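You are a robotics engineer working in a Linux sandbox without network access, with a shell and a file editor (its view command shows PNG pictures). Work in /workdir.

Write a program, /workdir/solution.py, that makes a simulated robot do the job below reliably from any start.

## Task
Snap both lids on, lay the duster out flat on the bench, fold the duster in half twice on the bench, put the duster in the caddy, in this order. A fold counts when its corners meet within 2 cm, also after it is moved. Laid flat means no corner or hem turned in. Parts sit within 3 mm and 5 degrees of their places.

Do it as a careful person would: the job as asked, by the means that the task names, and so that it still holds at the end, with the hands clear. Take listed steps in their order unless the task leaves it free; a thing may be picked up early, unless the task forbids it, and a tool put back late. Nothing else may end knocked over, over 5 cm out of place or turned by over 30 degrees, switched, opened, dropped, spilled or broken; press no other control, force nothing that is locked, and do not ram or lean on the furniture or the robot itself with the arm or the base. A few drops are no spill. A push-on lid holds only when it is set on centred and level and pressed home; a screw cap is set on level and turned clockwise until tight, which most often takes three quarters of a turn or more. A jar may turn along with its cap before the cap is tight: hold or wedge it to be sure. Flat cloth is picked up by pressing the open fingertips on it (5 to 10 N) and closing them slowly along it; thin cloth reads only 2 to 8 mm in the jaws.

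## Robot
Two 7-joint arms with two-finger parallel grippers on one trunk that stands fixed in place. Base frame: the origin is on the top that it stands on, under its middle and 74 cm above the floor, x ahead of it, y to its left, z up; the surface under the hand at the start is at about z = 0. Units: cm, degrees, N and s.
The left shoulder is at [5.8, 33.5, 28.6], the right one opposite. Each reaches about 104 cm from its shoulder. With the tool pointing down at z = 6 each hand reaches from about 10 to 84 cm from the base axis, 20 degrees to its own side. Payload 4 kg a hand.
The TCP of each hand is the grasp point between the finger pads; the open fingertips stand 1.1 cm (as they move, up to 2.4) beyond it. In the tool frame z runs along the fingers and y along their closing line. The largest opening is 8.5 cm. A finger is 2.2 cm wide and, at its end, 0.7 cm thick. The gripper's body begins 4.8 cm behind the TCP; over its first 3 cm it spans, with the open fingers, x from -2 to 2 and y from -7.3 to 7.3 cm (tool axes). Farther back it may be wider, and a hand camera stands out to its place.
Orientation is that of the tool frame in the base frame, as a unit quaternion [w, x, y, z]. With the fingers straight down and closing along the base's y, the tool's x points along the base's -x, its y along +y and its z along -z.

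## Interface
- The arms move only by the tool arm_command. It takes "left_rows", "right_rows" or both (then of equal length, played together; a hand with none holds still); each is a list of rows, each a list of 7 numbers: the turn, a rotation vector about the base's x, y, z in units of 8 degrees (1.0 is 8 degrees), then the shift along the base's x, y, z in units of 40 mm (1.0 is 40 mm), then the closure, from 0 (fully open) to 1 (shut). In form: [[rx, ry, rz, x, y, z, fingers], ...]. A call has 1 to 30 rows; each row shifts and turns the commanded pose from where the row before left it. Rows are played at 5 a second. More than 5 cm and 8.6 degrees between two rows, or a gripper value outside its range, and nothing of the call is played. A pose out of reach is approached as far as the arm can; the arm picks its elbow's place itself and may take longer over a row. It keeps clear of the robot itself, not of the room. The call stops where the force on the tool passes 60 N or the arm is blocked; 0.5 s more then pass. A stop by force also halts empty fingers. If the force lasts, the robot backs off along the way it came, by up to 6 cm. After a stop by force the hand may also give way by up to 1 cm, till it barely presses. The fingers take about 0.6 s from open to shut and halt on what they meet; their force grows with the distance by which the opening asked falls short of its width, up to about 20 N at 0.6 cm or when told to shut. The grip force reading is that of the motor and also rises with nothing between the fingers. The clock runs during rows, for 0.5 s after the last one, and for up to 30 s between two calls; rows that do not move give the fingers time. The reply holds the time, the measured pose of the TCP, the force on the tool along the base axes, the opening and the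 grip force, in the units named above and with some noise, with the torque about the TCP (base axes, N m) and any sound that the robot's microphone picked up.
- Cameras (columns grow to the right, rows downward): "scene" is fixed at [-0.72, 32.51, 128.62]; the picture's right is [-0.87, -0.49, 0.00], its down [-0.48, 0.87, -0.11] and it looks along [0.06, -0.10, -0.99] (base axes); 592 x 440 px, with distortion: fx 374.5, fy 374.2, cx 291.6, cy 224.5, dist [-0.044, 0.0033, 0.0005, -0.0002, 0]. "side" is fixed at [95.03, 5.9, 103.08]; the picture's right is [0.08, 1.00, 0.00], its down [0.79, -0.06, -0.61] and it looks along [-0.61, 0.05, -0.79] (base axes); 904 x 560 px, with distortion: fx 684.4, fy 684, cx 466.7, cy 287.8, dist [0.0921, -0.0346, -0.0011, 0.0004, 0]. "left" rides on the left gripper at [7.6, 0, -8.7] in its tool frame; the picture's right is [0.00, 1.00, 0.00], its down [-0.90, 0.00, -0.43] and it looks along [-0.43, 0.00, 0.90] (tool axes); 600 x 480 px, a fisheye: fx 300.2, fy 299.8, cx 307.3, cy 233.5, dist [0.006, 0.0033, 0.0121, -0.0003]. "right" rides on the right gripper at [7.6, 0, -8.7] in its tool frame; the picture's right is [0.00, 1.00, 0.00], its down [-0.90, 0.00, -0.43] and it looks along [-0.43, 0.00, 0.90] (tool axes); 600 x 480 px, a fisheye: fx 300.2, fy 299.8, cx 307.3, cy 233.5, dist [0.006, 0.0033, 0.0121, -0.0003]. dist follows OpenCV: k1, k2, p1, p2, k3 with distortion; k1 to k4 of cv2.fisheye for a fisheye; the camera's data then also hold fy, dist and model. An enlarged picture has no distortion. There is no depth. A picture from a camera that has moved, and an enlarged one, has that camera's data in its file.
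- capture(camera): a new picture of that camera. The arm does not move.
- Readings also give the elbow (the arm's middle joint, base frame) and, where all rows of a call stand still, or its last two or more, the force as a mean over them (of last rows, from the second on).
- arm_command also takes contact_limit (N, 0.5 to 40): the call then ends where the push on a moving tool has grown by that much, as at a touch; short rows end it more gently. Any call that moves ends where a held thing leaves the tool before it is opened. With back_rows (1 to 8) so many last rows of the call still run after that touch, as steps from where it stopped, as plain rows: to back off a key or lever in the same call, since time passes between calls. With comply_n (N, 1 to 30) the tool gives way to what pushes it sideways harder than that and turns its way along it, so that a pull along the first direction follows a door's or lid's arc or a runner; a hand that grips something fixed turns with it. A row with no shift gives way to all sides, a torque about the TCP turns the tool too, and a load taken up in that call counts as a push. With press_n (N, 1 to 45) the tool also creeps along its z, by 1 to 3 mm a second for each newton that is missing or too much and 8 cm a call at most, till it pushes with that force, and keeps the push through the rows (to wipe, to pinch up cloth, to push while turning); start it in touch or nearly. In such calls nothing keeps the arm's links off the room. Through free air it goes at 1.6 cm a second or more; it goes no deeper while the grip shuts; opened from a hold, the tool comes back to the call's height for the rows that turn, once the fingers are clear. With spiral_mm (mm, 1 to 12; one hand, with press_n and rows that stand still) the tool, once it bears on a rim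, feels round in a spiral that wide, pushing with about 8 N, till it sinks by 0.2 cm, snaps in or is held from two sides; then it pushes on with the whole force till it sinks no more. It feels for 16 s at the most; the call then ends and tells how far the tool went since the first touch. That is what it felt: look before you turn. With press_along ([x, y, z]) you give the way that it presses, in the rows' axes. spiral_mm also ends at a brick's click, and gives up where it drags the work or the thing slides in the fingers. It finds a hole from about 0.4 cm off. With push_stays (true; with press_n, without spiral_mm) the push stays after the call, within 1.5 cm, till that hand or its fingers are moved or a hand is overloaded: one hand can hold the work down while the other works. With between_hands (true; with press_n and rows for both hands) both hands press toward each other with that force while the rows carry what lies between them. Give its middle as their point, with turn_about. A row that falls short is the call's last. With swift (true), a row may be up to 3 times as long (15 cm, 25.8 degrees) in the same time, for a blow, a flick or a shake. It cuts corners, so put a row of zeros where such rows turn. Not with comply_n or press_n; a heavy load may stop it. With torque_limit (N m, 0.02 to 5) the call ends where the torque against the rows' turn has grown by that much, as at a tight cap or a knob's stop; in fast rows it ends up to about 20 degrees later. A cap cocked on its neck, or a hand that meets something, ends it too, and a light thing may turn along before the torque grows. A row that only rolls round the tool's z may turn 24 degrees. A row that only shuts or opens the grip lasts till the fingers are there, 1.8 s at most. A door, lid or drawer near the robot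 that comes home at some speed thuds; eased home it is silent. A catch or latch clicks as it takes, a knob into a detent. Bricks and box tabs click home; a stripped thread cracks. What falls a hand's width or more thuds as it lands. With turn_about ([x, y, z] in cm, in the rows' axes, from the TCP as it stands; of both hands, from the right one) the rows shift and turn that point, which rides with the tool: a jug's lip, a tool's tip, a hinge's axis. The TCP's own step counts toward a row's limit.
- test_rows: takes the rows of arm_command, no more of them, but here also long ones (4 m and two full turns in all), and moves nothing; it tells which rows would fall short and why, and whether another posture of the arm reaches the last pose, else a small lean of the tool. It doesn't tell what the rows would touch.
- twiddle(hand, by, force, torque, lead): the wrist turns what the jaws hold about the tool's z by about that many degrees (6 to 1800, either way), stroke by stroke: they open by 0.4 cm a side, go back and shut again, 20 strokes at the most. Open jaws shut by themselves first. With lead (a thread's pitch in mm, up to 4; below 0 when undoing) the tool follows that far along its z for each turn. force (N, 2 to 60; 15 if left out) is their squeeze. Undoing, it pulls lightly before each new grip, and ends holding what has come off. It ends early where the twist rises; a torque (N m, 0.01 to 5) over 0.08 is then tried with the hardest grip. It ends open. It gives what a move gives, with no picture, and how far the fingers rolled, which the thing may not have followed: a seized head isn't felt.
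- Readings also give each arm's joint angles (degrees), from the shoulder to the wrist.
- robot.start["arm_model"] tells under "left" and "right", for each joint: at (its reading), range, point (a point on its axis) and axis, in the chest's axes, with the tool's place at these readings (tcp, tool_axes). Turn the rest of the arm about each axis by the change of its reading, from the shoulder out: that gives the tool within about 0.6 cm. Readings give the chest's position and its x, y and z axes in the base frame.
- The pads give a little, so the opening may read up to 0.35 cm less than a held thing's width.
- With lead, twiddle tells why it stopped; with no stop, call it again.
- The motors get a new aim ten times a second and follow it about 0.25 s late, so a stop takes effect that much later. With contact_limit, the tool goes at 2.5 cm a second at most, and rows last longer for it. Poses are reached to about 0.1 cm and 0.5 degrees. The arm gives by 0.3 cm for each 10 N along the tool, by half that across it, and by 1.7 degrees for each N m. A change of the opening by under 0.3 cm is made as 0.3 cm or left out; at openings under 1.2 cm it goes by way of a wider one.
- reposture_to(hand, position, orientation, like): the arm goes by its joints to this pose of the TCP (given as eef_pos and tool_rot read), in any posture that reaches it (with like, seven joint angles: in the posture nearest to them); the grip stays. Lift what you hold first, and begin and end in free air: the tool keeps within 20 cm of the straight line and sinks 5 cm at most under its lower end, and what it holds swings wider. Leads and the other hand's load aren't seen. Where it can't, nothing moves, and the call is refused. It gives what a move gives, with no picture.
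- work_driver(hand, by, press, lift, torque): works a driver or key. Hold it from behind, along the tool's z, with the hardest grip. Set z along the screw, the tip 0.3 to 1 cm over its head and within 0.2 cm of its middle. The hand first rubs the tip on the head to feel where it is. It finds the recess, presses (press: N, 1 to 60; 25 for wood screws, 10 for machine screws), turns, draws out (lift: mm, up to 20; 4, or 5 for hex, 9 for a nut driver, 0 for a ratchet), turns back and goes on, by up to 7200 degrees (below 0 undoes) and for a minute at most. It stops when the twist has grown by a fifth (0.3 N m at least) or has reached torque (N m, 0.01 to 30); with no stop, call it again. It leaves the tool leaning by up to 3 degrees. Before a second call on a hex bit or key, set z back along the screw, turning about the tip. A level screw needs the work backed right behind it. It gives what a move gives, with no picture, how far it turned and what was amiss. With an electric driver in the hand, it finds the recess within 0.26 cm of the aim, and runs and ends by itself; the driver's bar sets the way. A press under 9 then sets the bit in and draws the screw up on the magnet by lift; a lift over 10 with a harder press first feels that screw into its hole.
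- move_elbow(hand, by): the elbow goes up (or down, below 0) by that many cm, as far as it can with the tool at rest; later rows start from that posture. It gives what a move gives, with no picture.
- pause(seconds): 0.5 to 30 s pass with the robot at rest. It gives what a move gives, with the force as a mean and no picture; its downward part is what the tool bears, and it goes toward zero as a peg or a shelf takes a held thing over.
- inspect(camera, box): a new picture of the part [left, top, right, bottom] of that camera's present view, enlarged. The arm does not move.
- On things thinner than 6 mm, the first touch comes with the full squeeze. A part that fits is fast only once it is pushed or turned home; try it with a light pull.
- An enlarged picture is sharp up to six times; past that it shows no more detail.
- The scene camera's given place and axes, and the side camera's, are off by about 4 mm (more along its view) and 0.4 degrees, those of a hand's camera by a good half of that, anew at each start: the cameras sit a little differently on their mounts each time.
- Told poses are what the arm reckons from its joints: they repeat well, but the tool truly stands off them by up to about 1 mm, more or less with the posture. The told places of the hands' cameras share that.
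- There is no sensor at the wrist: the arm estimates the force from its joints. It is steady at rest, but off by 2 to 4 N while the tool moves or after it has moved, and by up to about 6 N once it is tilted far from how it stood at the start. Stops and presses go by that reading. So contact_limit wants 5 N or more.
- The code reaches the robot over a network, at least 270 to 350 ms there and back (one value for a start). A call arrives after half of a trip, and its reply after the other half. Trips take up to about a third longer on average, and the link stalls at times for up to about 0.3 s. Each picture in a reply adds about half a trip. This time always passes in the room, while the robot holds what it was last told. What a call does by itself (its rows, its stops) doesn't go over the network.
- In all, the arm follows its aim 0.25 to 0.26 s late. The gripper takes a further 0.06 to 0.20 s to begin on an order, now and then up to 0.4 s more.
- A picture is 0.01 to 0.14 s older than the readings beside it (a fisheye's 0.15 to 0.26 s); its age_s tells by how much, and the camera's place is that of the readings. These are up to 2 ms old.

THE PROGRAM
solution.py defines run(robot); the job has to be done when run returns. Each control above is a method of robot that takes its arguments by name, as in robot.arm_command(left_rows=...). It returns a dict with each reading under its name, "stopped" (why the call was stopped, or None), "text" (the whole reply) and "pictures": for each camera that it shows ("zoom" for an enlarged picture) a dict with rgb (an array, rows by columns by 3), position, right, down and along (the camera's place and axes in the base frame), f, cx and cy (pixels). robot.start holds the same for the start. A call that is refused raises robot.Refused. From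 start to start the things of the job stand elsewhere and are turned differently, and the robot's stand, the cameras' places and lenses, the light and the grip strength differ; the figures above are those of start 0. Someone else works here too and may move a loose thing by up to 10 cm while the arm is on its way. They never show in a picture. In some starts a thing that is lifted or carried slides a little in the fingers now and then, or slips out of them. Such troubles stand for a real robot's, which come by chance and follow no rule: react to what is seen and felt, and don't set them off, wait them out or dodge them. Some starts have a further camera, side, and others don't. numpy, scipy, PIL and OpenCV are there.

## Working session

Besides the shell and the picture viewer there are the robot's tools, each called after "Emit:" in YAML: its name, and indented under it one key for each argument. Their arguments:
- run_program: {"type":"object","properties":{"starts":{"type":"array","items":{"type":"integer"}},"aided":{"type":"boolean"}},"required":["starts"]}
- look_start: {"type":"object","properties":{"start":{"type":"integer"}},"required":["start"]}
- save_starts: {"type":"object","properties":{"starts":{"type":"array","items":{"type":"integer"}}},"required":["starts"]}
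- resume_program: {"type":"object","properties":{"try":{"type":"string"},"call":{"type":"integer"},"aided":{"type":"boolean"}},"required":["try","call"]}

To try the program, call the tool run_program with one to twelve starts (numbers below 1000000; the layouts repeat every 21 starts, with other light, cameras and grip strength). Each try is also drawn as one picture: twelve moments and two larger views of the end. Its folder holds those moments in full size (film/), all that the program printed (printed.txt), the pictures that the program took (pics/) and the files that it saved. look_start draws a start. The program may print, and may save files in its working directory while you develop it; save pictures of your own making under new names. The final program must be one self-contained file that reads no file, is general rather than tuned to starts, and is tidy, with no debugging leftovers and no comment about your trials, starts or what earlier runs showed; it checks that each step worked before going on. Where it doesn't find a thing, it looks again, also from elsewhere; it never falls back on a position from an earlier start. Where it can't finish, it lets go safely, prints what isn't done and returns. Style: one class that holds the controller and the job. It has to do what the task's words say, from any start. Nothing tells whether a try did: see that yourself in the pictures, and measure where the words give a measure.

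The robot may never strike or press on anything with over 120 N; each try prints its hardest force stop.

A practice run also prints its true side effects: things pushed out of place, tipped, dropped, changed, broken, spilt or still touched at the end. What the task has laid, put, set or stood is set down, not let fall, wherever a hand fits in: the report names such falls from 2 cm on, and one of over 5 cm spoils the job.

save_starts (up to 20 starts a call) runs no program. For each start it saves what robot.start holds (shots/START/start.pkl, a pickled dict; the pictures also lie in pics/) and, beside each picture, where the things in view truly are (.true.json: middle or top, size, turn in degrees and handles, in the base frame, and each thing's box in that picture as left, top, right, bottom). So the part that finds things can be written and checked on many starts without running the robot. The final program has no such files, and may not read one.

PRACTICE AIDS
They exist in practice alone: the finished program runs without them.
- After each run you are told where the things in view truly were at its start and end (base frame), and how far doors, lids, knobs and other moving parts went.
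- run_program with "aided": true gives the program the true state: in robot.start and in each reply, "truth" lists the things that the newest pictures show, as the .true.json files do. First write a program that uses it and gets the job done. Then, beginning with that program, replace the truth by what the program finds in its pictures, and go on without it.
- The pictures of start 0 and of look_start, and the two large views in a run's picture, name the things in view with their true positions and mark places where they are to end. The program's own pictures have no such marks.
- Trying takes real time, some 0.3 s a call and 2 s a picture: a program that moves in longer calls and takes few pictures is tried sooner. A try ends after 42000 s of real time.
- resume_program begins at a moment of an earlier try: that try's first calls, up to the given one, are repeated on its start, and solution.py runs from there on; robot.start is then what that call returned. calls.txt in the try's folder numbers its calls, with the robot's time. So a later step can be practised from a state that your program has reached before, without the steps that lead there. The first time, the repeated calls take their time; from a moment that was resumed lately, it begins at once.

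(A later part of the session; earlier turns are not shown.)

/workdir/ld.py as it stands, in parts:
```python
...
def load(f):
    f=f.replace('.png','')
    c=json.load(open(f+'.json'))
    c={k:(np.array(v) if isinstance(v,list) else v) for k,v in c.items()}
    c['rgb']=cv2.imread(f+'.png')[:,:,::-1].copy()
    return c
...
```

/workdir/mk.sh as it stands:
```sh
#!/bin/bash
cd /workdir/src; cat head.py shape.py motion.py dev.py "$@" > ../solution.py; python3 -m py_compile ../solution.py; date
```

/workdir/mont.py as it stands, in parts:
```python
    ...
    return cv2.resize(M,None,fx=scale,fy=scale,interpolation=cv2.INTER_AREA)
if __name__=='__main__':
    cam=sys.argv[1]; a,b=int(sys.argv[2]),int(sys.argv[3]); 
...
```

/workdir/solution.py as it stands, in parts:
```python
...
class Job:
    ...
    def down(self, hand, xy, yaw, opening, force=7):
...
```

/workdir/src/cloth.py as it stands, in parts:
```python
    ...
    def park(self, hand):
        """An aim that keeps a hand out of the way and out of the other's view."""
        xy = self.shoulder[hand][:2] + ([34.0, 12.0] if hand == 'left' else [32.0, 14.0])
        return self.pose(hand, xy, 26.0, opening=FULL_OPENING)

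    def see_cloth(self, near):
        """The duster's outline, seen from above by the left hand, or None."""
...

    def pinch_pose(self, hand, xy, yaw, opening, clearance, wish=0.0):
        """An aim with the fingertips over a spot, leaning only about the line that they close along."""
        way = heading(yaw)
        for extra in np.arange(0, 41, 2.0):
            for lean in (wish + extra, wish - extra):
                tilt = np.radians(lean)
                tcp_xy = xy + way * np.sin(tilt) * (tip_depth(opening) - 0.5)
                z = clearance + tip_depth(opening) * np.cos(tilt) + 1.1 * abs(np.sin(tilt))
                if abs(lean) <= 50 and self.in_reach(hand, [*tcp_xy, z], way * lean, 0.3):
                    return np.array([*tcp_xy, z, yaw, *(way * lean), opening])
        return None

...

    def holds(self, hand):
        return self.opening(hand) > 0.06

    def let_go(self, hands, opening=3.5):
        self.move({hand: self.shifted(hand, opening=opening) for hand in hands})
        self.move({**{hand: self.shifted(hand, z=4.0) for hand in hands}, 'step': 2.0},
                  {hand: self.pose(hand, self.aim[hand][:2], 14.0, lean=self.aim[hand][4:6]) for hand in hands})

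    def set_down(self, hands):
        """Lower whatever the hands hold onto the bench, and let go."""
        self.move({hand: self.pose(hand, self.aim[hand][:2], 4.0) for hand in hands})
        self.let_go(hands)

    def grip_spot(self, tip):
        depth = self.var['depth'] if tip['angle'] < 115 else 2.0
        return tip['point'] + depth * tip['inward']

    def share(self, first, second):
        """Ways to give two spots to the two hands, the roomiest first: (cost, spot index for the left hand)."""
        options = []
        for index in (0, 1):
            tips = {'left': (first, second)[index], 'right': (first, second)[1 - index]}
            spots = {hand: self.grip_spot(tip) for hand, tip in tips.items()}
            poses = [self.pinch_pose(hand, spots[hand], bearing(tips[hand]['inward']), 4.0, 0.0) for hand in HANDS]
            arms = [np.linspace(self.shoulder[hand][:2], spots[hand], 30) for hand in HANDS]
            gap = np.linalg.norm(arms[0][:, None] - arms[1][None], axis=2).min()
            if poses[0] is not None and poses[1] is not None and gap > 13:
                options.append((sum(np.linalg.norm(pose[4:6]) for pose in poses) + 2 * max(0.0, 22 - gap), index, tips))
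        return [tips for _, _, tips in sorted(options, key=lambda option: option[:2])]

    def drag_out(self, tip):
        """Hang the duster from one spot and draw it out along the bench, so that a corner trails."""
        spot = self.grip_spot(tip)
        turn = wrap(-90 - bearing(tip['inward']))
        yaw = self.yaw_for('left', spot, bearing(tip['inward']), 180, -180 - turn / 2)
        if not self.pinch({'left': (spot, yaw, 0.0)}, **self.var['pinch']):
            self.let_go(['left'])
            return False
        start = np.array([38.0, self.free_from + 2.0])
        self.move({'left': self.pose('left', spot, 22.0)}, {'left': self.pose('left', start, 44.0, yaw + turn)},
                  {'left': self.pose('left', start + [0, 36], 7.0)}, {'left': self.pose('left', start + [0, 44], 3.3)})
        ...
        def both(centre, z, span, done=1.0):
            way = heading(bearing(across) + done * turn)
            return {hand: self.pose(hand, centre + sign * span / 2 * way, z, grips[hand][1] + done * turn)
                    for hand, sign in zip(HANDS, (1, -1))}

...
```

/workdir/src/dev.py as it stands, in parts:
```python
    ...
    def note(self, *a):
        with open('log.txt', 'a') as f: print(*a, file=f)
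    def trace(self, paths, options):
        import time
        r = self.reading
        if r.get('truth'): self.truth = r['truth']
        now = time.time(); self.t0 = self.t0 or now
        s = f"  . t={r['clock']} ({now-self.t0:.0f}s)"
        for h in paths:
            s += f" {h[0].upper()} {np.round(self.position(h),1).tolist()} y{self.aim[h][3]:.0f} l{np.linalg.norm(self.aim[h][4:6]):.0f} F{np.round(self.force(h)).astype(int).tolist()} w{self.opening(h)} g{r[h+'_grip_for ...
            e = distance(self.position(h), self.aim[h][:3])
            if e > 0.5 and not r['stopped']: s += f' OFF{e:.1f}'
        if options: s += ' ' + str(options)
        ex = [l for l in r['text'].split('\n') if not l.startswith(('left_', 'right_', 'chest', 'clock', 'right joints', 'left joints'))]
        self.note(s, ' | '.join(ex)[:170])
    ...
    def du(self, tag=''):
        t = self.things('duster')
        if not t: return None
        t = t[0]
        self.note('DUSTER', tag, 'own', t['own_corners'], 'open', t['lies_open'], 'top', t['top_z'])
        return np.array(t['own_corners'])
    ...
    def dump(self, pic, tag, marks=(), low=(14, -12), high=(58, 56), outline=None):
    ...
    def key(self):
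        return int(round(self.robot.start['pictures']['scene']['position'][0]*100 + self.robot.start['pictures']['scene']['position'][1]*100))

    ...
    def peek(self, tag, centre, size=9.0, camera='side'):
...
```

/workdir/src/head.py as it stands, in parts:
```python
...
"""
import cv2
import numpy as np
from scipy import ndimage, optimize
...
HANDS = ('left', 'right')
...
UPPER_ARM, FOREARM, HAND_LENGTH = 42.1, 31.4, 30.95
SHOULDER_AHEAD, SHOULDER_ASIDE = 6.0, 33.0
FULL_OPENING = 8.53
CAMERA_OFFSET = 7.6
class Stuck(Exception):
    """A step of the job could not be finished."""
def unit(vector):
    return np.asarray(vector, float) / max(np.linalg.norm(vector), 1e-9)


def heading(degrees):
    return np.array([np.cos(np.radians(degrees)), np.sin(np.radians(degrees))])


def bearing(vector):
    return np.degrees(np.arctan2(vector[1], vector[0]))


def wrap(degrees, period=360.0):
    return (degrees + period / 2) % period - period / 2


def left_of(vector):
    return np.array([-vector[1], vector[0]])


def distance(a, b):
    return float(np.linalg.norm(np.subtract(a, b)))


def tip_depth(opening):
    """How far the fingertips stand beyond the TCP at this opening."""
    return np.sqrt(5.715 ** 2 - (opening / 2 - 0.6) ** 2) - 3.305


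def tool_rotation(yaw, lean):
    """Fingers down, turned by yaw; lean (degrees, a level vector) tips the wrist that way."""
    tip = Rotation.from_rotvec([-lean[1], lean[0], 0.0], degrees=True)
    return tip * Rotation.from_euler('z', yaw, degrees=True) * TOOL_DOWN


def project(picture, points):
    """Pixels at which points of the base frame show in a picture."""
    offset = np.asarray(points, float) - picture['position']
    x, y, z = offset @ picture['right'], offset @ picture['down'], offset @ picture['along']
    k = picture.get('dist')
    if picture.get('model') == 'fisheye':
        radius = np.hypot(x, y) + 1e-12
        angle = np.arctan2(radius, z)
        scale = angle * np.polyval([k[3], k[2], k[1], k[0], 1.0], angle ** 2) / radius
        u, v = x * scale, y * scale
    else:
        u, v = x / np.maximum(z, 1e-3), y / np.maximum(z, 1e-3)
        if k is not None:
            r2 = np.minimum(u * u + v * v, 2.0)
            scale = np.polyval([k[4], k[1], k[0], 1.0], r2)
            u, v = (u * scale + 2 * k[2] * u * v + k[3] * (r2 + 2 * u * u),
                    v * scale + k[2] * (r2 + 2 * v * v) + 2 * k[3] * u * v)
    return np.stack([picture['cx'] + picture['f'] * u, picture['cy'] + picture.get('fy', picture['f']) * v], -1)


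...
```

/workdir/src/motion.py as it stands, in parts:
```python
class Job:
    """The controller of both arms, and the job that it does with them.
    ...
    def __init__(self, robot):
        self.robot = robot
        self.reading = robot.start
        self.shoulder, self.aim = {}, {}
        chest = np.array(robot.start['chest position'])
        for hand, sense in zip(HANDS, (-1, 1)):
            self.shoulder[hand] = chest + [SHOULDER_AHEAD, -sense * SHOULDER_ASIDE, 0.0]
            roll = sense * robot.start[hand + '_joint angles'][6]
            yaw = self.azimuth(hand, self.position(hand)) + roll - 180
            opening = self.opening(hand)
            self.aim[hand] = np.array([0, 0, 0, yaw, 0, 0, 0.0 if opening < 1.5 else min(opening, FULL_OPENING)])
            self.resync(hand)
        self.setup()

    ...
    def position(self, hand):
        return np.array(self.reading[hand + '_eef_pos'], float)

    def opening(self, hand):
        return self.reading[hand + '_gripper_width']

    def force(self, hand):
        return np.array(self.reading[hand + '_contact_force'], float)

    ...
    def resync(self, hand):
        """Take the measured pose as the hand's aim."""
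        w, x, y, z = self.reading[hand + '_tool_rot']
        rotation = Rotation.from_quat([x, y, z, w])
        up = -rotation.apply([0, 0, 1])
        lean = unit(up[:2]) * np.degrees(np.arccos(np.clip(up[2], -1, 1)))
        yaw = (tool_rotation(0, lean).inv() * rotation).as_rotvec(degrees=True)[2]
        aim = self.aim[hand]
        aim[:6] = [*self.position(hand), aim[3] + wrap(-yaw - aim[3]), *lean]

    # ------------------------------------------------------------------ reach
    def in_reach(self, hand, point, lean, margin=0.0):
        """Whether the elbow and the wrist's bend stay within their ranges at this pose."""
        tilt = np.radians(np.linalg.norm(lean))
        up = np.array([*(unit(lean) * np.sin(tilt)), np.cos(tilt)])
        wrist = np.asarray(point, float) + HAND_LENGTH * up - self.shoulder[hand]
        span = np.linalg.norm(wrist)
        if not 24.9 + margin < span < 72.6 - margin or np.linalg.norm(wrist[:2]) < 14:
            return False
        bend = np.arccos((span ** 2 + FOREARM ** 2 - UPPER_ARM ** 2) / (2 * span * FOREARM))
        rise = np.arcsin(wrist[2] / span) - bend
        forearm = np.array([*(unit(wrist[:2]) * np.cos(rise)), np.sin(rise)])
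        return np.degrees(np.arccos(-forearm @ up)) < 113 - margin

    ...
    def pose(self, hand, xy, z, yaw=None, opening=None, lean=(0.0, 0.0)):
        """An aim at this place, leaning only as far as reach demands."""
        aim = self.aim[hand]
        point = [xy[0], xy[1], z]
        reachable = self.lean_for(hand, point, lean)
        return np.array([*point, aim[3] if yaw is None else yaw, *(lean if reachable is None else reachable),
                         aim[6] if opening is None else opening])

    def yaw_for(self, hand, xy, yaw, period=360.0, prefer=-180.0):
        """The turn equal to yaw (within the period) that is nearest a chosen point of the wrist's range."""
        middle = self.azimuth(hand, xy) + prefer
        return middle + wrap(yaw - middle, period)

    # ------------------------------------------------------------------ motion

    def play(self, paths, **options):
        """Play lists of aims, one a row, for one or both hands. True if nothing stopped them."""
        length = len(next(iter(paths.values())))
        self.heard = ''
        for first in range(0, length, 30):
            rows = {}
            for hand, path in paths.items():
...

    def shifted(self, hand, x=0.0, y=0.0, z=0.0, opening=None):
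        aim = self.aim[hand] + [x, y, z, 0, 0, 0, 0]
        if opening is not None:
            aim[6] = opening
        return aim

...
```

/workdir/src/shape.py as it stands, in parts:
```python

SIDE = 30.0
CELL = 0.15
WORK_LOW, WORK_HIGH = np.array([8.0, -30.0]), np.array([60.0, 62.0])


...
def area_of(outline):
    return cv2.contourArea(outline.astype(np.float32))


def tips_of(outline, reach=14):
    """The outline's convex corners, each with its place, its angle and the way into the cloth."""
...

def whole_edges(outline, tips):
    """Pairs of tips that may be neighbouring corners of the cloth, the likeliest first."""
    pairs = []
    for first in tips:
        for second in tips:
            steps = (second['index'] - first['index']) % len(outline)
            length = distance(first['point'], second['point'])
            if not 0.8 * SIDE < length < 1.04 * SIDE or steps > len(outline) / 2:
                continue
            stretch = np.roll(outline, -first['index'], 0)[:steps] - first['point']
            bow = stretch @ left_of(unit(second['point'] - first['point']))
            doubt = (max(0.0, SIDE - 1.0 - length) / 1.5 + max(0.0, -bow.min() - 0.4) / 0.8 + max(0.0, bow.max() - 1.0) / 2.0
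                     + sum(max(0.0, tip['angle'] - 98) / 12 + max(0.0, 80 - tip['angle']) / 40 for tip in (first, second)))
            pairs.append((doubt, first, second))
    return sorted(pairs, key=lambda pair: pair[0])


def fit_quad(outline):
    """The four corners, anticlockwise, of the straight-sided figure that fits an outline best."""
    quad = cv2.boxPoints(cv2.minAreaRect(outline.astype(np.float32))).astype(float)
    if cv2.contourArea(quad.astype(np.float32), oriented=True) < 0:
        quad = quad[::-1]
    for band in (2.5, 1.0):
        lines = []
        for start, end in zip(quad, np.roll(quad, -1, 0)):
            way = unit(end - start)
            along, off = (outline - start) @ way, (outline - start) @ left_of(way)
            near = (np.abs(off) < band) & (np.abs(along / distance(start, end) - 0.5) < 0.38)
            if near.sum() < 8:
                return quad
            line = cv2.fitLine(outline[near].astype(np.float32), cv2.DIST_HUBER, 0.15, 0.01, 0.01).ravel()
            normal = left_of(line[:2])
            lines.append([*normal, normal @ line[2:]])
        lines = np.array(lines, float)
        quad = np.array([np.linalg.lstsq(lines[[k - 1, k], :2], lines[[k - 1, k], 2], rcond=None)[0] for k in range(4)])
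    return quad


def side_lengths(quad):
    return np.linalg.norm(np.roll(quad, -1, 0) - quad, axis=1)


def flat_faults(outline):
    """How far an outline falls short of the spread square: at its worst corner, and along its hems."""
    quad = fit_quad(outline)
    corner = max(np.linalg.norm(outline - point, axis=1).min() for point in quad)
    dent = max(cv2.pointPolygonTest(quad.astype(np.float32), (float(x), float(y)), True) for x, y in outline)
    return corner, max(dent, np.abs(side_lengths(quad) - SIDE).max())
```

View /workdir/v/m.png

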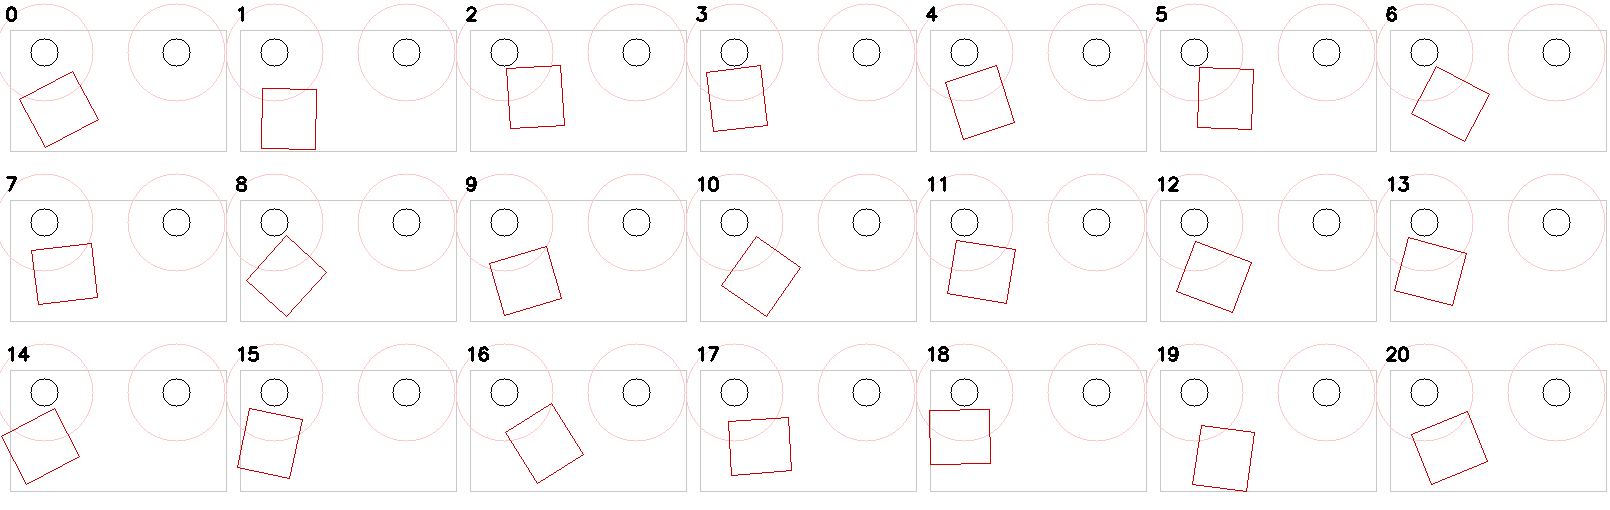

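```bash
cd /workdir && cp src/cloth.py src/cloth_old.py && python3 - <<'E'
s=open('src/head.py').read()
s=s.replace("import cv2\n","import itertools\n\nimport cv2\n")
s=s.replace('''def project(picture''','''def tip_pose(xy, height, yaw, opening, tilt):
    """The aim that holds the fingertips at a place, tilted only about the line that they close along."""
    way, angle = heading(yaw), np.radians(tilt)
    tcp = xy + way * np.sin(angle) * (tip_depth(opening) - 0.5)
    z = height + tip_depth(opening) * np.cos(angle) + 1.1 * abs(np.sin(angle))
    return np.array([*tcp, z, yaw, *(way * tilt), opening])


def wrist_of(point, lean):
    tilt = np.radians(np.linalg.norm(lean))
    return np.asarray(point, float) + HAND_LENGTH * np.array([*(unit(lean) * np.sin(tilt)), np.cos(tilt)])


def row_between(aim, goal):
    turn = tool_rotation(goal[3], goal[4:6]) * tool_rotation(aim[3], aim[4:6]).inv()
    row = [*(turn.as_rotvec(degrees=True) / 8), *((goal[:3] - aim[:3]) / 4), np.clip(1 - goal[6] / FULL_OPENING, 0, 1)]
    return [float(value) for value in row]


def project(picture''')
open('src/head.py','w').write(s)

s=open('src/motion.py').read()
a=s.index("        tilt = np.radians(np.linalg.norm(lean))\n        up =");b=s.index("        span = np.linalg.norm(wrist)")
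s=s[:a]+"        wrist = wrist_of(point, lean) - self.shoulder[hand]\n        up = unit(wrist_of(point, lean) - point)\n"+s[b:]
a=s.index("    # ------------------------------------------------------------------ motion");b=s.index("    def shifted(")
s=s[:a]+'''    def tip_poses(self, places, height, opening, like=None):
        """Aims that put fingertips at places {hand: (xy, yaw)} with the wrists apart, or None."""
        choices = []
        for hand, (xy, yaw) in places.items():
            if abs(yaw - self.azimuth(hand, xy) + 180) > 165:
                return None
            aims = [tip_pose(xy, height, yaw, opening, tilt) for tilt in range(-36, 37, 2)]
            wish = np.zeros(2) if like is None else like[hand][4:6]
            choices.append([(distance(aim[4:6], wish) ** 2, wrist_of(aim[:3], aim[4:6]), aim)
                            for aim in aims if self.in_reach(hand, aim[:3], aim[4:6], 0.3)])
        apart = [both for both in itertools.product(*choices) if len(both) < 2 or distance(both[0][1], both[1][1]) > WRIST_GAP]
        if not apart:
            return None
        best = min(apart, key=lambda both: sum(choice[0] for choice in both))
        return {hand: choice[2] for hand, choice in zip(places, best)}

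    # ------------------------------------------------------------------ motion

    def paths(self, legs, step, turn_step):
        """Each hand's aims, one a row, through waypoints; a leg may give its own step or rows."""
        hands = [hand for hand in HANDS if any(hand in leg for leg in legs)]
        paths = {hand: [self.aim[hand]] for hand in hands}
        for leg in legs:
            count = leg.get('rows', 1)
            for hand in hands:
                change = leg.get(hand, paths[hand][-1]) - paths[hand][-1]
                turn = abs(change[3]) + np.linalg.norm(change[4:6])
                count = max(count, np.linalg.norm(change[:3]) / leg.get('step', step), turn / turn_step)
            for hand in hands:
                last = paths[hand][-1]
                paths[hand] += list(np.linspace(last, leg.get(hand, last), int(np.ceil(count - 1e-6)) + 1)[1:])
        return paths

    def can_move(self, *legs):
        """Whether the robot finds every one of these waypoints in reach."""
        paths = self.paths([{hand: leg[hand] for hand in HANDS if hand in leg} for leg in legs], 40.0, 70.0)
        rows = {hand + '_rows': [row_between(*pair) for pair in zip(path, path[1:])][:30] for hand, path in paths.items()}
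        text = self.robot.test_rows(**rows)['text']
        if 'every row is in reach' not in text: self.note('TEST', text[:300])  #DEV
        return 'every row is in reach' in text

    def move(self, *legs, step=4.5, **options):
        """Go through waypoints, each of which gives hands their next aim. True if the hands got there."""
        paths = self.paths(legs, step, 8.2)
        self.heard = ''
        for first in range(0, len(next(iter(paths.values()))) - 1, 30):
            parts = {hand: path[first:first + 31] for hand, path in paths.items()}
            rows = {hand + '_rows': [row_between(*pair) for pair in zip(part, part[1:])] for hand, part in parts.items()}
            self.reading = self.robot.arm_command(**rows, **options)
            self.heard += ' '.join(line for line in self.reading['text'].splitlines() if line.startswith('heard'))
            self.aim.update({hand: part[-1].copy() for hand, part in parts.items()})
            self.trace(paths, options)  #DEV
            short = any(distance(self.aim[hand][:3], self.position(hand)) > 1.5 for hand in parts)
            if self.reading['stopped'] or short:
                for hand, part in parts.items():
                    self.aim[hand][3] = min(part, key=lambda aim: distance(aim[:3], self.position(hand)))[3]
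                    self.resync(hand)
                return False
        return True

'''+s[b:]
s=s.replace("""        aim = self.aim[hand]
        aim[:6] = [*self.position(hand), aim[3] + wrap(-yaw - aim[3]), *lean]
""","""        roll = self.reading[hand + '_joint angles'][6] * (1 if hand == 'right' else -1)
        about = self.azimuth(hand, self.position(hand)) + roll - 180
        self.aim[hand][:6] = [*self.position(hand), about + wrap(-yaw - about), *lean]
""")
s=s.replace("""            roll = sense * robot.start[hand + '_joint angles'][6]
            yaw = self.azimuth(hand, self.position(hand)) + roll - 180
""","").replace("np.array([0, 0, 0, yaw, 0, 0, 0.0 if","np.array([0, 0, 0, 0, 0, 0, 0.0 if")
s=s.replace("""                for hand, part in parts.items():
                    self.aim[hand][3] = min(part, key=lambda aim: distance(aim[:3], self.position(hand)))[3]
                    self.resync(hand)
""","""                for hand in parts:
                    self.resync(hand)
""")
s=s.replace('''    def shifted(''','''    def straighten(self, hand):
        """Bring an arm whose elbow has swung aside back to its upright posture."""
        if abs(self.reading[hand + '_joint angles'][2]) < 45:
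            return
        aim = self.park(hand)
        aim[3] = self.yaw_for(hand, aim[:2], aim[3], 360.0)
        sense, azimuth = (1 if hand == 'right' else -1), self.azimuth(hand, aim[:2])
        x, y, z, w = tool_rotation(aim[3], aim[4:6]).as_quat()
        like = [sense * azimuth, 20.0, 0.0, 90.0, 0.0, 70.0, sense * (aim[3] - azimuth + 180)]
        try:
            self.reading = self.robot.reposture_to(hand=hand, position=aim[:3].tolist(), orientation=[w, x, y, z], like=like)
        except self.robot.Refused as error:
            self.note('REPOSTURE refused', error)  #DEV
            return
        self.note('REPOSTURE', hand, self.reading[hand + '_joint angles'], self.reading['text'][:200])  #DEV
        self.resync(hand)

    def shifted(''')
open('src/motion.py','w').write(s)
s=open('src/head.py').read()
s=s.replace("FULL_OPENING = 8.53","WRIST_GAP = 22.0\nFULL_OPENING = 8.53")
open('src/head.py','w').write(s)

s=open('src/shape.py').read()
s=s.replace("SIDE = 30.0\n","SIDE = 30.0\nLAYER = 0.12\nPINCH = 4.6\n")
s=s.replace('''def fit_quad(''','''def pinch_spot(outline, point, yaw, caution=0.0):
    """The place nearest to a point of the outline where fingers turned by yaw find enough cloth between them."""
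    axes, step = np.array([heading(yaw), heading(yaw + 90)]), 0.1
    patch = np.zeros((241, 241), np.uint8)
    cv2.fillPoly(patch, [np.round((outline - point) @ axes.T / step + 120).astype(np.int32)], 1)
    cover = cv2.blur(patch.astype(np.float32), (int((2.9 + 2 * caution) / step) | 1, int((PINCH + 1.5 + caution) / step) | 1))
    across, along = (np.indices(patch.shape) - 120) * step
    cost = np.hypot(along, across) + 7.5 * (1 - cover) + 20 * np.maximum(0, 0.6 - cover)
    best = np.unravel_index(np.argmin(cost), cost.shape)
    return point + np.array([along[best], across[best]]) @ axes


def fit_quad(''')
open('src/shape.py','w').write(s)

old=open('src/cloth_old.py').read()
a=old.index("    def pinch_pose(")
open('src/cloth.py','w').write(old[:a]+'''    def holds(self, hand):
        return self.opening(hand) > 0.06

    def press(self, hands, force):
        """Lower the fingertips the last bit, till each hand bears on the bench with about this force."""
        rest = {hand: self.force(hand)[2] for hand in hands}
        for _ in range(5):
            miss = {hand: force - (self.force(hand)[2] - rest[hand]) for hand in hands}
            if max(map(abs, miss.values())) < 2.2:
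                break
            drops = {hand: 0.4 if miss[hand] > force - 1.5 else np.clip(miss[hand] / 32, -0.6, 0.25) for hand in hands}
            self.move({**{hand: self.shifted(hand, z=-drops[hand]) for hand in hands}, 'rows': 2})

    def sweeps(self, hands, openings, front):
        """Legs that set the fingers to these openings along the bench; only the one toward front moves."""
        legs = []
        for opening in openings:
            legs.append({})
            for hand in hands:
                was = self.aim[hand][6]
                rise = (tip_depth(opening) - tip_depth(was)) * np.cos(np.radians(np.linalg.norm(self.aim[hand][4:6])))
                legs[-1][hand] = self.shifted(hand, *(front * (opening - was) / 2), rise, opening)
        return legs

    def pinch(self, low, front=np.zeros(2)):
        """From aims just over the cloth: press the open fingertips on it, close them slowly and lift a little."""
        hands = list(low)
        if not self.move(self.above(low), {**low, 'step': 3.0}):
            return False
        self.press(hands, self.var['force'])
        legs = self.sweeps(hands, [*np.arange(self.aim[hands[0]][6] - 0.6, 1.3, -0.6), 0.0], front)
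        self.move(*legs[:-1], {hand: np.array([*legs[-1][hand][:2], legs[-1][hand][2] + 0.08, *legs[-1][hand][3:6], legs[-2][hand][6]]) for hand in hands},
                  *[{hand: legs[-1][hand] + [0, 0, 0.08, 0, 0, 0, 0] for hand in hands}] * 2)
        self.move({**{hand: self.shifted(hand, z=2.0) for hand in hands}, 'step': 1.0})
        self.note('PINCH', {h: (int(np.linalg.norm(self.aim[h][4:6])), self.opening(h), self.reading[h + '_grip_force']) for h in hands})  #DEV
        return True

    def above(self, aims, height=13.0):
        return {hand: self.pose(hand, aim[:2], height, aim[3], aim[6], aim[4:6]) for hand, aim in aims.items()}

    def release(self, hands, front=np.zeros(2)):
        """Open fingers that rest on the cloth, which smooths their pinch out, and rise."""
        self.move(*self.sweeps(hands, np.arange(1.3, PINCH + 1.3, 0.7), front))
        self.move({**{hand: self.shifted(hand, z=3.0) for hand in hands}, 'step': 1.5}, self.above({hand: self.sweeps([hand], [self.aim[hand][6]], front)[0][hand] for hand in hands}))

    def put_back(self, hands, front=np.zeros(2)):
        """Lower fingers that have just pinched onto the bench again, and let go."""
        self.move({**{hand: self.shifted(hand, z=-2.0) for hand in hands}, 'step': 1.0})
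        self.release(hands, front)

    def laying(self, places, way, hang, drag, floor):
        """Legs that draw hanging cloth down along a way, to end with the fingertips at places; or None."""
        legs, like = [], None
        for angle in np.radians([90, 78, 64, 48, 30, 10, 0]):
            back = (hang + drag) * (1 - np.sin(angle))
            height = floor + hang * np.cos(angle) + (3.0 if angle == 0 else 0.0)
            like = self.tip_poses({hand: (xy - back * way, yaw) for hand, (xy, yaw) in places.items()}, height, 0.0, like)
            if like is None:
                return None
            legs.insert(0, {**like, 'step': 1.5 if angle > 1.4 else 3.0})
        return legs

    def drag_out(self, outline, tip):
        """Hang the duster from one tip and draw it out along the bench, so that a corner trails."""
        spot = pinch_spot(outline, tip['point'], bearing(tip['inward']), self.caution)
        turn = wrap(-90 - bearing(tip['inward']))
        yaw = self.yaw_for('left', spot, bearing(tip['inward']), 180, -180 - turn / 2)
        low = self.tip_poses({'left': (spot, yaw)}, 0.7, PINCH + 1.0)
        end = np.array([38.0, self.free_from + 42])
        legs = self.laying({'left': (end, yaw + turn)}, heading(90), 37.0, 2.0, 0.3)
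        if low is None or legs is None or not self.can_move(self.above(low), low):
            return None
        self.dump(self.seen, 'drag', [spot], outline=outline)  #DEV
        if not self.pinch(low):
            return False
        if not self.holds('left'):
            self.put_back(['left'])
            return False
        if not self.move({'left': self.pose('left', spot, 22.0)}, *legs) or not self.holds('left'):
            self.give_up_hold(['left'])
            return False
        self.release(['left'])
        return True

    def give_up_hold(self, hands):
        """After a slip or a stop: lay down whatever is still held, in the open part of the bench."""
        holding = [hand for hand in hands if self.holds(hand)]
        self.note('SLIP', holding)  #DEV
        if len(holding) == 1:
            hand = holding[0]
            other = HANDS[1 - HANDS.index(hand)]
            self.move({other: self.park(other)})
            way = 1 if hand == 'left' else -1
            middle = np.array([38.0, self.free_from + 20])
            self.move({hand: self.pose(hand, middle - [0, 12 * way], 38.0)}, {hand: self.pose(hand, middle + [0, 16 * way], 3.6)})
        elif holding:
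            self.move({hand: self.pose(hand, self.aim[hand][:2], 4.0, lean=self.aim[hand][4:6]) for hand in hands})
        if holding:
            self.release(holding)

    def plan_two(self, spots, front, hang, centre, drag, floor=0.0, final=90.0):
        """Ways to pinch two spots and lay the cloth down again with its middle at centre, the easiest first."""
        plans = []
        for left, right in (spots, spots[::-1]):
            line, span = bearing(left - right), distance(left, right)
            turn = wrap(final - line)
            ways = [heading(bearing(front) + turn)] if front.any() else [heading(final - 90), heading(final + 90)]
            for way in ways:
                end = centre(way)
                starts, ends = {}, {}
                for hand, spot, sign in zip(HANDS, (left, right), (1, -1)):
                    goal = end + sign * span / 2 * heading(final)
                    shift = (self.azimuth(hand, goal) - self.azimuth(hand, spot) - turn) / 2
                    yaw = self.yaw_for(hand, spot, line + 90 * (1 + sign), 180 if span > 21 else 360, shift - 180)
                    starts[hand], ends[hand] = (spot, yaw), (goal, yaw + turn)
                low = self.tip_poses(starts, 0.7, PINCH)
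                legs = self.laying(ends, way, hang, drag(way), floor) if low else None
                arms = [np.linspace(self.shoulder[hand][:2], starts[hand][0], 30) for hand in HANDS]
                gap = np.linalg.norm(arms[0][:, None] - arms[1][None], axis=2).min()
                if legs and gap > 0.55 * span:
                    leans = sum(np.linalg.norm(aims[hand][4:6]) for aims in (low, legs[-1]) for hand in HANDS)
                    cost = leans + 30 * (1 - gap / span) + (0 if way[0] > 0 else 8)
                    plans.append({'cost': cost, 'starts': starts, 'ends': ends, 'low': low, 'way': way, 'front': front,
                                  'lay': (way, hang, drag(way), floor), 'final': final})
        return sorted(plans, key=lambda plan: plan['cost'])

    def carrying(self, plan, top):
        """Legs that lift both hands from their pinch and turn them, a fixed span apart, to the aims of top."""
        starts = plan['starts']
        middle, line = (starts['left'][0] + starts['right'][0]) / 2, starts['left'][0] - starts['right'][0]
        middle = middle - plan['front'] * PINCH / 2
        turn = top['left'][3] - starts['left'][1]
        goal = (top['left'][:3] + top['right'][:3]) / 2
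        legs, like = [], plan['low']
        for done, risen in ((0.0, 0.45), (0.1, 0.75), (0.35, 1.0), (0.68, 1.0)):
            places = {hand: (middle + (goal[:2] - middle) * done + sign * (np.linalg.norm(line) - 0.3) / 2 * heading(bearing(line) + turn * done),
                             starts[hand][1] + turn * done) for hand, sign in zip(HANDS, (1, -1))}
            blend = {hand: plan['low'][hand] + (top[hand] - plan['low'][hand]) * done for hand in HANDS}
            like = self.tip_poses(places, (goal[2] - 2.4) * risen, 0.0, blend)
            if like is None:
                return None
            legs.append({**like, 'step': 3.0})
        return legs + [top]

    def lay_by_two(self, plan, stretch, layers=1):
        """Pinch by a plan, lift, pull taut and lay down. None if the plan is out of reach, else whether it went well."""
        legs = self.laying(plan['ends'], *plan['lay'])
        lift = self.carrying(plan, legs[0])
        if lift is None or not self.can_move(self.above(plan['low']), plan['low'], *lift, legs[3], legs[-1]):
            return None
        self.dump(self.seen, 'two', [plan['starts'][hand][0] for hand in HANDS], outline=self.outline)  #DEV
        if not self.pinch(plan['low'], plan['front']):
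            return False
        if min(map(self.opening, HANDS)) < 0.17 * layers:
            self.put_back(HANDS, plan['front'])
            return False
        went = self.move(*lift)
        if went and stretch:
            along = heading(plan['final'])
            self.move({hand: self.shifted(hand, *(sign * stretch / 2 * along)) for hand, sign in zip(HANDS, (1, -1))}, step=0.4, contact_limit=5)
            gained = {hand: (self.position(hand) - legs[0][hand][:3])[:2] @ along for hand in HANDS}
            wider = (gained['left'] - gained['right'] - self.var['slack']) / 2
            self.note('SPAN', round(distance(*[plan['starts'][h][0] for h in HANDS]), 1), round(2 * wider, 1), self.force('left'), self.force('right'))  #DEV
            ends = {hand: (plan['ends'][hand][0] + sign * wider * along, plan['ends'][hand][1]) for hand, sign in zip(HANDS, (1, -1))}
            legs = self.laying(ends, *plan['lay']) or legs
        self.film('hang')  #DEV
        if not (went and all(map(self.holds, HANDS)) and self.move(*legs) and all(map(self.holds, HANDS))):
            self.give_up_hold(HANDS)
            return False
        self.film('laid')  #DEV
        self.release(HANDS, plan['way'])
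        return True

    def lay_from(self, outline, first, second):
        """Spread the duster from two tips between which its outline runs anticlockwise."""
        line = second['point'] - first['point']
        spots = [pinch_spot(outline, tip['point'], bearing(line), self.caution) for tip in (first, second)]
        if distance(*spots) < 12:
            return None
        front = -left_of(unit(spots[1] - spots[0]))
        hang = SIDE - PINCH - 0.8
        plans = self.plan_two(spots, front, hang, lambda way: np.array([47.5 if way[0] > 0 else 28.0, self.free_from + SIDE / 2]),
                              lambda way: 5.0 if way[0] > 0 else 2.5, 0.03)
        for plan in plans:
            went = self.lay_by_two(plan, 9.0)
            if went is not None:
                return went
        return None

    def spread(self):
        """Work the duster flat: draw it out till two tips of one hem show, then lay it down from them."""
        near, drags, self.caution = np.array([34.0, 8.0]), 0, 0.0
        for attempt in range(self.var['tries']):
            self.outline = outline = self.see_cloth(near)
            if outline is None:
                raise Stuck('the duster was not found')
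            tips = tips_of(outline)
            corner, hem = flat_faults(outline)
            head = max(tips, key=lambda tip: tip['point'][1]) if drags > 1 else None
            tail = min(tips, key=lambda tip: tip['point'][1]) if drags else None
            edges = whole_edges(outline, tips, [tip for tip in (head, tail) if tip])
            self.du(); self.note('SHAPE', round(area_of(outline)), 'faults', round(corner, 2), round(hem, 2), 'drags', drags, 'edges', [round(float(e[0]), 1) for e in edges[:3]])  #DEV
            if corner < self.var['corner'] and hem < self.var['hem']:
                self.dump(self.seen, 'flat', outline=outline)  #DEV
                return outline
            went = None
            for doubt, first, second in edges:
                if went is None and doubt < (3.0, 4.0, 9.0)[min(drags, 2)]:
                    went = self.lay_from(outline, first, second)
            if went is not None:
                drags = 0 if went else drags
            for tip in sorted(tips, key=lambda tip: abs(tip['angle'] - 65) - 100 * (tip is tail)):
                if went is None:
                    went = self.drag_out(outline, tip)
                    drags += bool(went)
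            self.caution = 0.0 if went else (self.caution + 0.7) % 2.5
            near = np.array([38.0, self.free_from + 18])
        raise Stuck('the duster is not spread out flat')

    def fold(self, outline, layers):
        """Lift the duster by its middle line, so that its halves meet, and lay it over."""
        quad = fit_quad(outline)
        middles = (quad + np.roll(quad, -1, 0)) / 2
        plans = []
        for first, second in (middles[::2], middles[1::2]):
            if layers == 1 or distance(first, second) < 0.7 * SIDE:
                inset = 1.6 * unit(second - first)
                home = np.array([39.0, self.free_from + SIDE / 2])
                plans += self.plan_two([first + inset, second - inset], np.zeros(2), SIDE / 2 - PINCH / 2,
                                       lambda way: home + 5.5 * way, lambda way: 5.0, 2 * layers * LAYER - 0.08)
        for plan in sorted(plans, key=lambda plan: plan['cost']):
            went = self.lay_by_two(plan, 0.0, layers)
            if went is not None:
                return went
        return False
''')
s=open('src/shape.py').read()
a=s.index("def whole_edges(");b=s.index("def pinch_spot(")
s=s[:a]+'''def whole_edges(outline, tips, corners=()):
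    """Pairs of tips that may lie on one hem, the likeliest first; corners are tips known to be the cloth's own."""
    pairs = []
    for first, second in itertools.permutations(tips, 2):
        steps = (second['index'] - first['index']) % len(outline)
        length = distance(first['point'], second['point'])
        if not 0.55 * SIDE < length < 1.25 * SIDE or steps > len(outline) / 2:
            continue
        stretch = np.roll(outline, -first['index'], 0)[:steps] - first['point']
        bow = stretch @ left_of(unit(second['point'] - first['point']))
        doubt = (max(0.0, SIDE - 1.0 - length) / 2.5 + max(0.0, length - SIDE - 0.7) / 1.0
                 + max(0.0, -bow.min() - 0.4) / 0.8 + max(0.0, bow.max() - 1.0) / 2.0)
        for tip in (first, second):
            if any(tip is corner for corner in corners):
                doubt -= 1.0
            else:
                doubt += max(0.0, tip['angle'] - 98) / 15 + max(0.0, 80 - tip['angle']) / 25
        pairs.append((doubt, first, second))
    return sorted(pairs, key=lambda pair: pair[0])


'''+s[b:]
open('src/shape.py','w').write(s)
s=open('src/dev.py').read()
s+='''    filming = False
    def film(self, tag):
        if self.filming:
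            hs = [h for h in HANDS if self.holds(h)] or HANDS
            c = np.mean([self.position(h) for h in hs], 0)
            self.peek(tag, [c[0], c[1], c[2]/2], 26.0)
'''
open('src/dev.py','w').write(s)
E
cat > src/x4.py <<'E'

    def setup(self):
        self.free_from = 1.0
        self.filming = True
        self.var = dict(force=7.0, slack=0.6, tries=3, corner=1.2, hem=1.2)
    def work(self):
        try:
            outline = self.spread()
            for layers in (1, 2):
                self.note('FOLD', layers, self.fold(outline, layers))
                self.outline = outline = self.see_cloth([38, 16])
                self.du(); self.note('SIDES', side_lengths(fit_quad(outline)).round(1))
            self.dump(self.seen, 'end', outline=outline)
        except Stuck as e:
            self.note('STUCK', e)
            self.see_cloth([38, 16]); self.du(); self.dump(self.seen, 'end')

def run(robot):
    Job(robot).work()
E
./mk.sh cloth.py x4.py
cat > fake.py <<'E'
"""Kinematic stand-in used to catch slips of the pen before a real run."""
import pickle, sys, os, glob, numpy as np, importlib.util
from scipy.spatial.transform import Rotation as R
class Fake:
    class Refused(Exception): pass
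    def __init__(s, start, pkls):
        s.start = pickle.load(open(f'/workdir/shots/{start}/start.pkl','rb')); s.r = dict(s.start); s.pk = pkls; s.k = 0
        s.r['clock']=0
    def arm_command(s, left_rows=None, right_rows=None, **o):
        r = s.r = dict(s.r); r['stopped']=None; r['text']=''
        for h, rows in (('left',left_rows),('right',right_rows)):
            if not rows: continue
            assert 0<len(rows)<=30
            w,x,y,z=r[h+'_tool_rot']; q=R.from_quat([x,y,z,w]); p=np.array(r[h+'_eef_pos'],float)
            for row in rows:
                assert np.linalg.norm(row[:3])*8<=8.6 and np.linalg.norm(row[3:6])*4<=5.0 and 0<=row[6]<=1,row
                q=R.from_rotvec(np.array(row[:3])*8,degrees=True)*q; p=p+4*np.array(row[3:6])
            x,y,z,w=q.as_quat(); r[h+'_tool_rot']=[w,x,y,z]; r[h+'_eef_pos']=p.tolist()
            wd=r[h+'_gripper_width']=round(max(0.5,(1-rows[-1][6])*8.53),2); r[h+'_grip_force']=20
            r[h+'_contact_force']=[0,0,max(0,32*(np.sqrt(5.715**2-(wd/2-.6)**2)-3.305+0.12-p[2]))]
        r['clock']=round(r['clock']+0.85+0.2*len(left_rows or right_rows),1)
        return r
    def test_rows(s, **k): return {'text':'every row is in reach'}
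    def reposture_to(s, **k): return s.r
    def capture(s, camera):
        if camera=='side': return {'pictures':{'side':s.start['pictures']['side']}}
        d=pickle.load(open(s.pk[min(s.k,len(s.pk)-1)],'rb')); s.k+=1
        return {'pictures':{camera:d['pic']},'truth':d['truth']}
    def inspect(s, camera, box): return {'pictures':{'zoom':s.start['pictures']['scene']}}
if __name__=='__main__':
    pk=[os.path.abspath(p) for p in sys.argv[2:]]
    os.makedirs('/tmp/fk',exist_ok=True); os.chdir('/tmp/fk'); [os.remove(f) for f in glob.glob('*')]
    sp=importlib.util.spec_from_file_location('sol','/workdir/solution.py'); m=importlib.util.module_from_spec(sp); sp.loader.exec_module(m)
    m.run(Fake(int(sys.argv[1]),pk))
E
time python3 fake.py 0 runs/007_start0/v0[123]*.pkl; cut -c1-150 /tmp/fk/log.txt
```

```text
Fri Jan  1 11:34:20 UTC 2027
  . t=6.7 (0s) L [34.5, 8.0, 35.0] y-180 l0 F[0, 0, 0] w8.53 g20 R [38.0, -19.0, 26.0] y0 l0 F[0, 0, 0] w8.53 g20 
DUSTER  own [[34.2, 11.5, 0.1], [39.7, 2.2, 0.1], [26.8, 6.6, 5.6], [25.2, 14.1, 0.1]] open 0.2 top 7.6
SHAPE 174 faults 4.75 16.25 drags 0 edges [8.5, 9.8, 12.5]
  . t=9.3 (0s) L [36.1, 5.1, 2.7] y-199 l0 F[0, 0, 0] w5.6 g20 
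  . t=10.6 (0s) L [36.1, 5.1, 2.3] y-199 l0 F[0, 0, 0] w5.6 g20 
  . t=11.8 (0s) L [36.1, 5.1, 1.9] y-199 l0 F[0, 0, 7] w5.6 g20 
  . t=14.7 (0s) L [36.1, 5.1, 2.4] y-199 l0 F[0, 0, 5] w0.5 g20 
  . t=15.9 (0s) L [36.1, 5.1, 4.4] y-199 l0 F[0, 0, 0] w0.5 g20 
PINCH {'left': (0, 0.5, 20)}
  . t=22.8 (0s) L [38.0, 33.0, 27.4] y-90 l0 F[0, 0, 0] w0.5 g20 
  . t=26.5 (0s) L [38.0, 43.0, 2.7] y-90 l0 F[0, 0, 0] w0.5 g20 
  . t=28.8 (0s) L [38.0, 43.0, 2.3] y-90 l0 F[0, 0, 0] w5.5 g20 
  . t=30.5 (0s) L [38.0, 43.0, 13.0] y-90 l0 F[0, 0, 0] w5.5 g20 
  . t=34.1 (0s) L [38.5, 19.0, 35.0] y-180 l0 F[0, 0, 0] w8.53 g20 R [38.0, -19.0, 26.0] y0 l0 F[0, 0, 0] w8.53 g20 
DUSTER  own [[41.9, 30.5, 0.1], [41.3, 47.1, 0.1], [40.5, 25.7, 0.1], [21.6, 19.0, 0.5]] open 0.42 top 4.7
SHAPE 416 faults 4.01 17.38 drags 1 edges [2.6, 5.3, 6.6]
  . t=38.0 (0s) L [23.0, 21.4, 2.9] y-110 l20 F[0, 0, 0] w5.6 g20 
  . t=39.2 (0s) L [23.0, 21.4, 2.5] y-110 l20 F[0, 0, 0] w5.6 g20 
  . t=40.5 (0s) L [23.0, 21.4, 2.1] y-110 l20 F[0, 0, 0] w5.6 g20 
  . t=41.8 (0s) L [23.0, 21.4, 1.7] y-110 l20 F[0, 0, 12] w5.6 g20 
  . t=43.0 (0s) L [23.0, 21.4, 1.9] y-110 l20 F[0, 0, 7] w5.6 g20 
  . t=45.9 (0s) L [23.0, 21.4, 2.3] y-110 l20 F[0, 0, 6] w0.5 g20 
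  . t=47.1 (0s) L [23.0, 21.4, 4.3] y-110 l20 F[0, 0, 0] w0.5 g20 
PINCH {'left': (20, 0.5, 20)}
  . t=54.0 (0s) L [38.0, 18.4, 36.5] y-270 l0 F[0, 0, 0] w0.5 g20 
  . t=58.9 (0s) L [38.0, 43.0, 2.7] y-270 l0 F[0, 0, 0] w0.5 g20 
  . t=61.1 (0s) L [38.0, 43.0, 2.3] y-270 l0 F[0, 0, 0] w5.5 g20 
  . t=62.8 (0s) L [38.0, 43.0, 13.0] y-270 l0 F[0, 0, 0] w5.5 g20 
  . t=66.5 (0s) L [38.5, 19.0, 35.0] y-180 l0 F[0, 0, 0] w8.53 g20 R [38.0, -19.0, 26.0] y0 l0 F[0, 0, 0] w8.53 g20 
DUSTER  own [[48.6, 28.7, 0.1], [52.8, 1.1, 0.4], [22.1, 3.9, 0.4], [27.1, 31.1, 0.1]] open 0.82 top 3.3
SHAPE 788 faults 3.21 6.35 drags 2 edges [-0.3, 3.3, 3.9]
  . t=69.5 (0s) L [25.1, 6.7, 2.9] y-185 l0 F[0, 0, 0] w4.6 g20 R [51.8, 4.4, 2.9] y-5 l0 F[0, 0, 0] w4.6 g20 
  . t=70.8 (0s) L [25.1, 6.7, 2.5] y-185 l0 F[0, 0, 0] w4.6 g20 R [51.8, 4.4, 2.5] y-5 l0 F[0, 0, 0] w4.6 g20 
  . t=72.0 (0s) L [25.1, 6.7, 2.1] y-185 l0 F[0, 0, 7] w4.6 g20 R [51.8, 4.4, 2.1] y-5 l0 F[0, 0, 7] w4.6 g20 
  . t=74.4 (0s) L [25.3, 8.9, 2.4] y-185 l0 F[0, 0, 5] w0.5 g20 R [52.0, 6.7, 2.4] y-5 l0 F[0, 0, 5] w0.5 g20 
  . t=75.7 (0s) L [25.3, 8.9, 4.4] y-185 l0 F[0, 0, 0] w0.5 g20 R [52.0, 6.7, 4.4] y-5 l0 F[0, 0, 0] w0.5 g20 
PINCH {'left': (0, 0.5, 20), 'right': (0, 0.5, 20)}
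  . t=80.8 (0s) L [55.1, 28.9, 30.2] y-270 l16 F[0, 0, 0] w0.5 g20 R [55.1, 2.3, 30.1] y-90 l8 F[0, 0, 0] w0.5 g20 
  . t=84.0 (0s) L [55.1, 33.4, 30.2] y-270 l16 F[0, 0, 0] w0.5 g20 R [55.1, -2.2, 30.1] y-90 l8 F[0, 0, 0] w0.5 g20 {'contact_limit': 5} 
SPAN 26.8 8.4 [0. 0. 0.] [0. 0. 0.]
  . t=89.6 (1s) L [28.0, 34.3, 2.6] y-270 l22 F[0, 0, 0] w0.5 g20 R [28.0, -1.6, 2.4] y-90 l0 F[0, 0, 4] w0.5 g20 
  . t=91.8 (1s) L [25.2, 34.3, 2.3] y-270 l22 F[0, 0, 0] w5.5 g20 R [25.2, -1.6, 2.0] y-90 l0 F[0, 0, 3] w5.5 g20 
  . t=93.4 (1s) L [25.2, 34.3, 13.0] y-270 l22 F[0, 0, 0] w5.5 g20 R [25.2, -1.6, 13.0] y-90 l0 F[0, 0, 0] w5.5 g20 
STUCK the duster is not spread out flat
  . t=98.7 (1s) L [38.5, 16.0, 35.0] y-180 l0 F[0, 0, 0] w8.53 g20 R [38.0, -19.0, 26.0] y-90 l0 F[0, 0, 0] w8.53 g20 
DUSTER  own [[48.6, 28.7, 0.1], [52.8, 1.1, 0.4], [22.1, 3.9, 0.4], [27.1, 31.1, 0.1]] open 0.82 top 3.3
real	0m0.952s
user	0m1.056s
sys	0m0.093s
```

Emit:
resume_program:
  try: "007_start0"
  call: 26
  aided: true

```text
start 0: the program ran to its end; ended at 195 s after 51 calls; force stops 0; side effects: none; picture: runs/009_start0/film.png
truly, at the start (base frame, cm): pot lid middle [20.3, -20.7, 3.0], turned 28.0 degrees; pot lid middle [39.1, -10.8, 3.0], turned 28.0 degrees; duster middle [29.8, 3.9, 2.4], its own corners [[34.2, 11.5, 0.1], [39.7, 2.2, 0.1], [26.8, 6.6, 5.6], [25.2, 14.1, 0.1]], 20% lying open; bench top [16.5, 35.0, 0.0], turned -90.0 degrees; caddy top [36.5, -28.7, 0.6], turned -152.0 degrees; yellow plug middle [35.8, 75.5, 2.1], turned 90.0 degrees; yellow lead middle [45.3, 79.3, 1.7]; caddy middle [34.8, -25.5, 2.3], turned 28.0 degrees; yellow plug middle [35.8, 83.0, 2.1], turned 90.0 degrees; red plug middle [35.8, 87.5, 2.1], turned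 90.0 degrees; red lead middle [45.3, 91.2, 1.7]; red plug middle [35.8, 95.0, 2.1], turned 90.0 degrees
truly, at the end (base frame, cm): pot lid middle [20.3, -20.7, 3.0], turned 28.0 degrees; pot lid middle [39.1, -10.8, 3.0], turned 28.0 degrees; duster middle [36.5, 15.3, 0.3], its own corners [[51.4, -0.5, 0.1], [24.3, 1.8, 0.1], [22.0, 30.9, 0.1], [51.3, 30.5, 0.1]], 86% lying open; bench top [16.5, 35.0, 0.0], turned -90.0 degrees; caddy top [36.5, -28.7, 0.6], turned -152.0 degrees; caddy middle [34.8, -25.5, 2.3], turned 28.0 degrees
```

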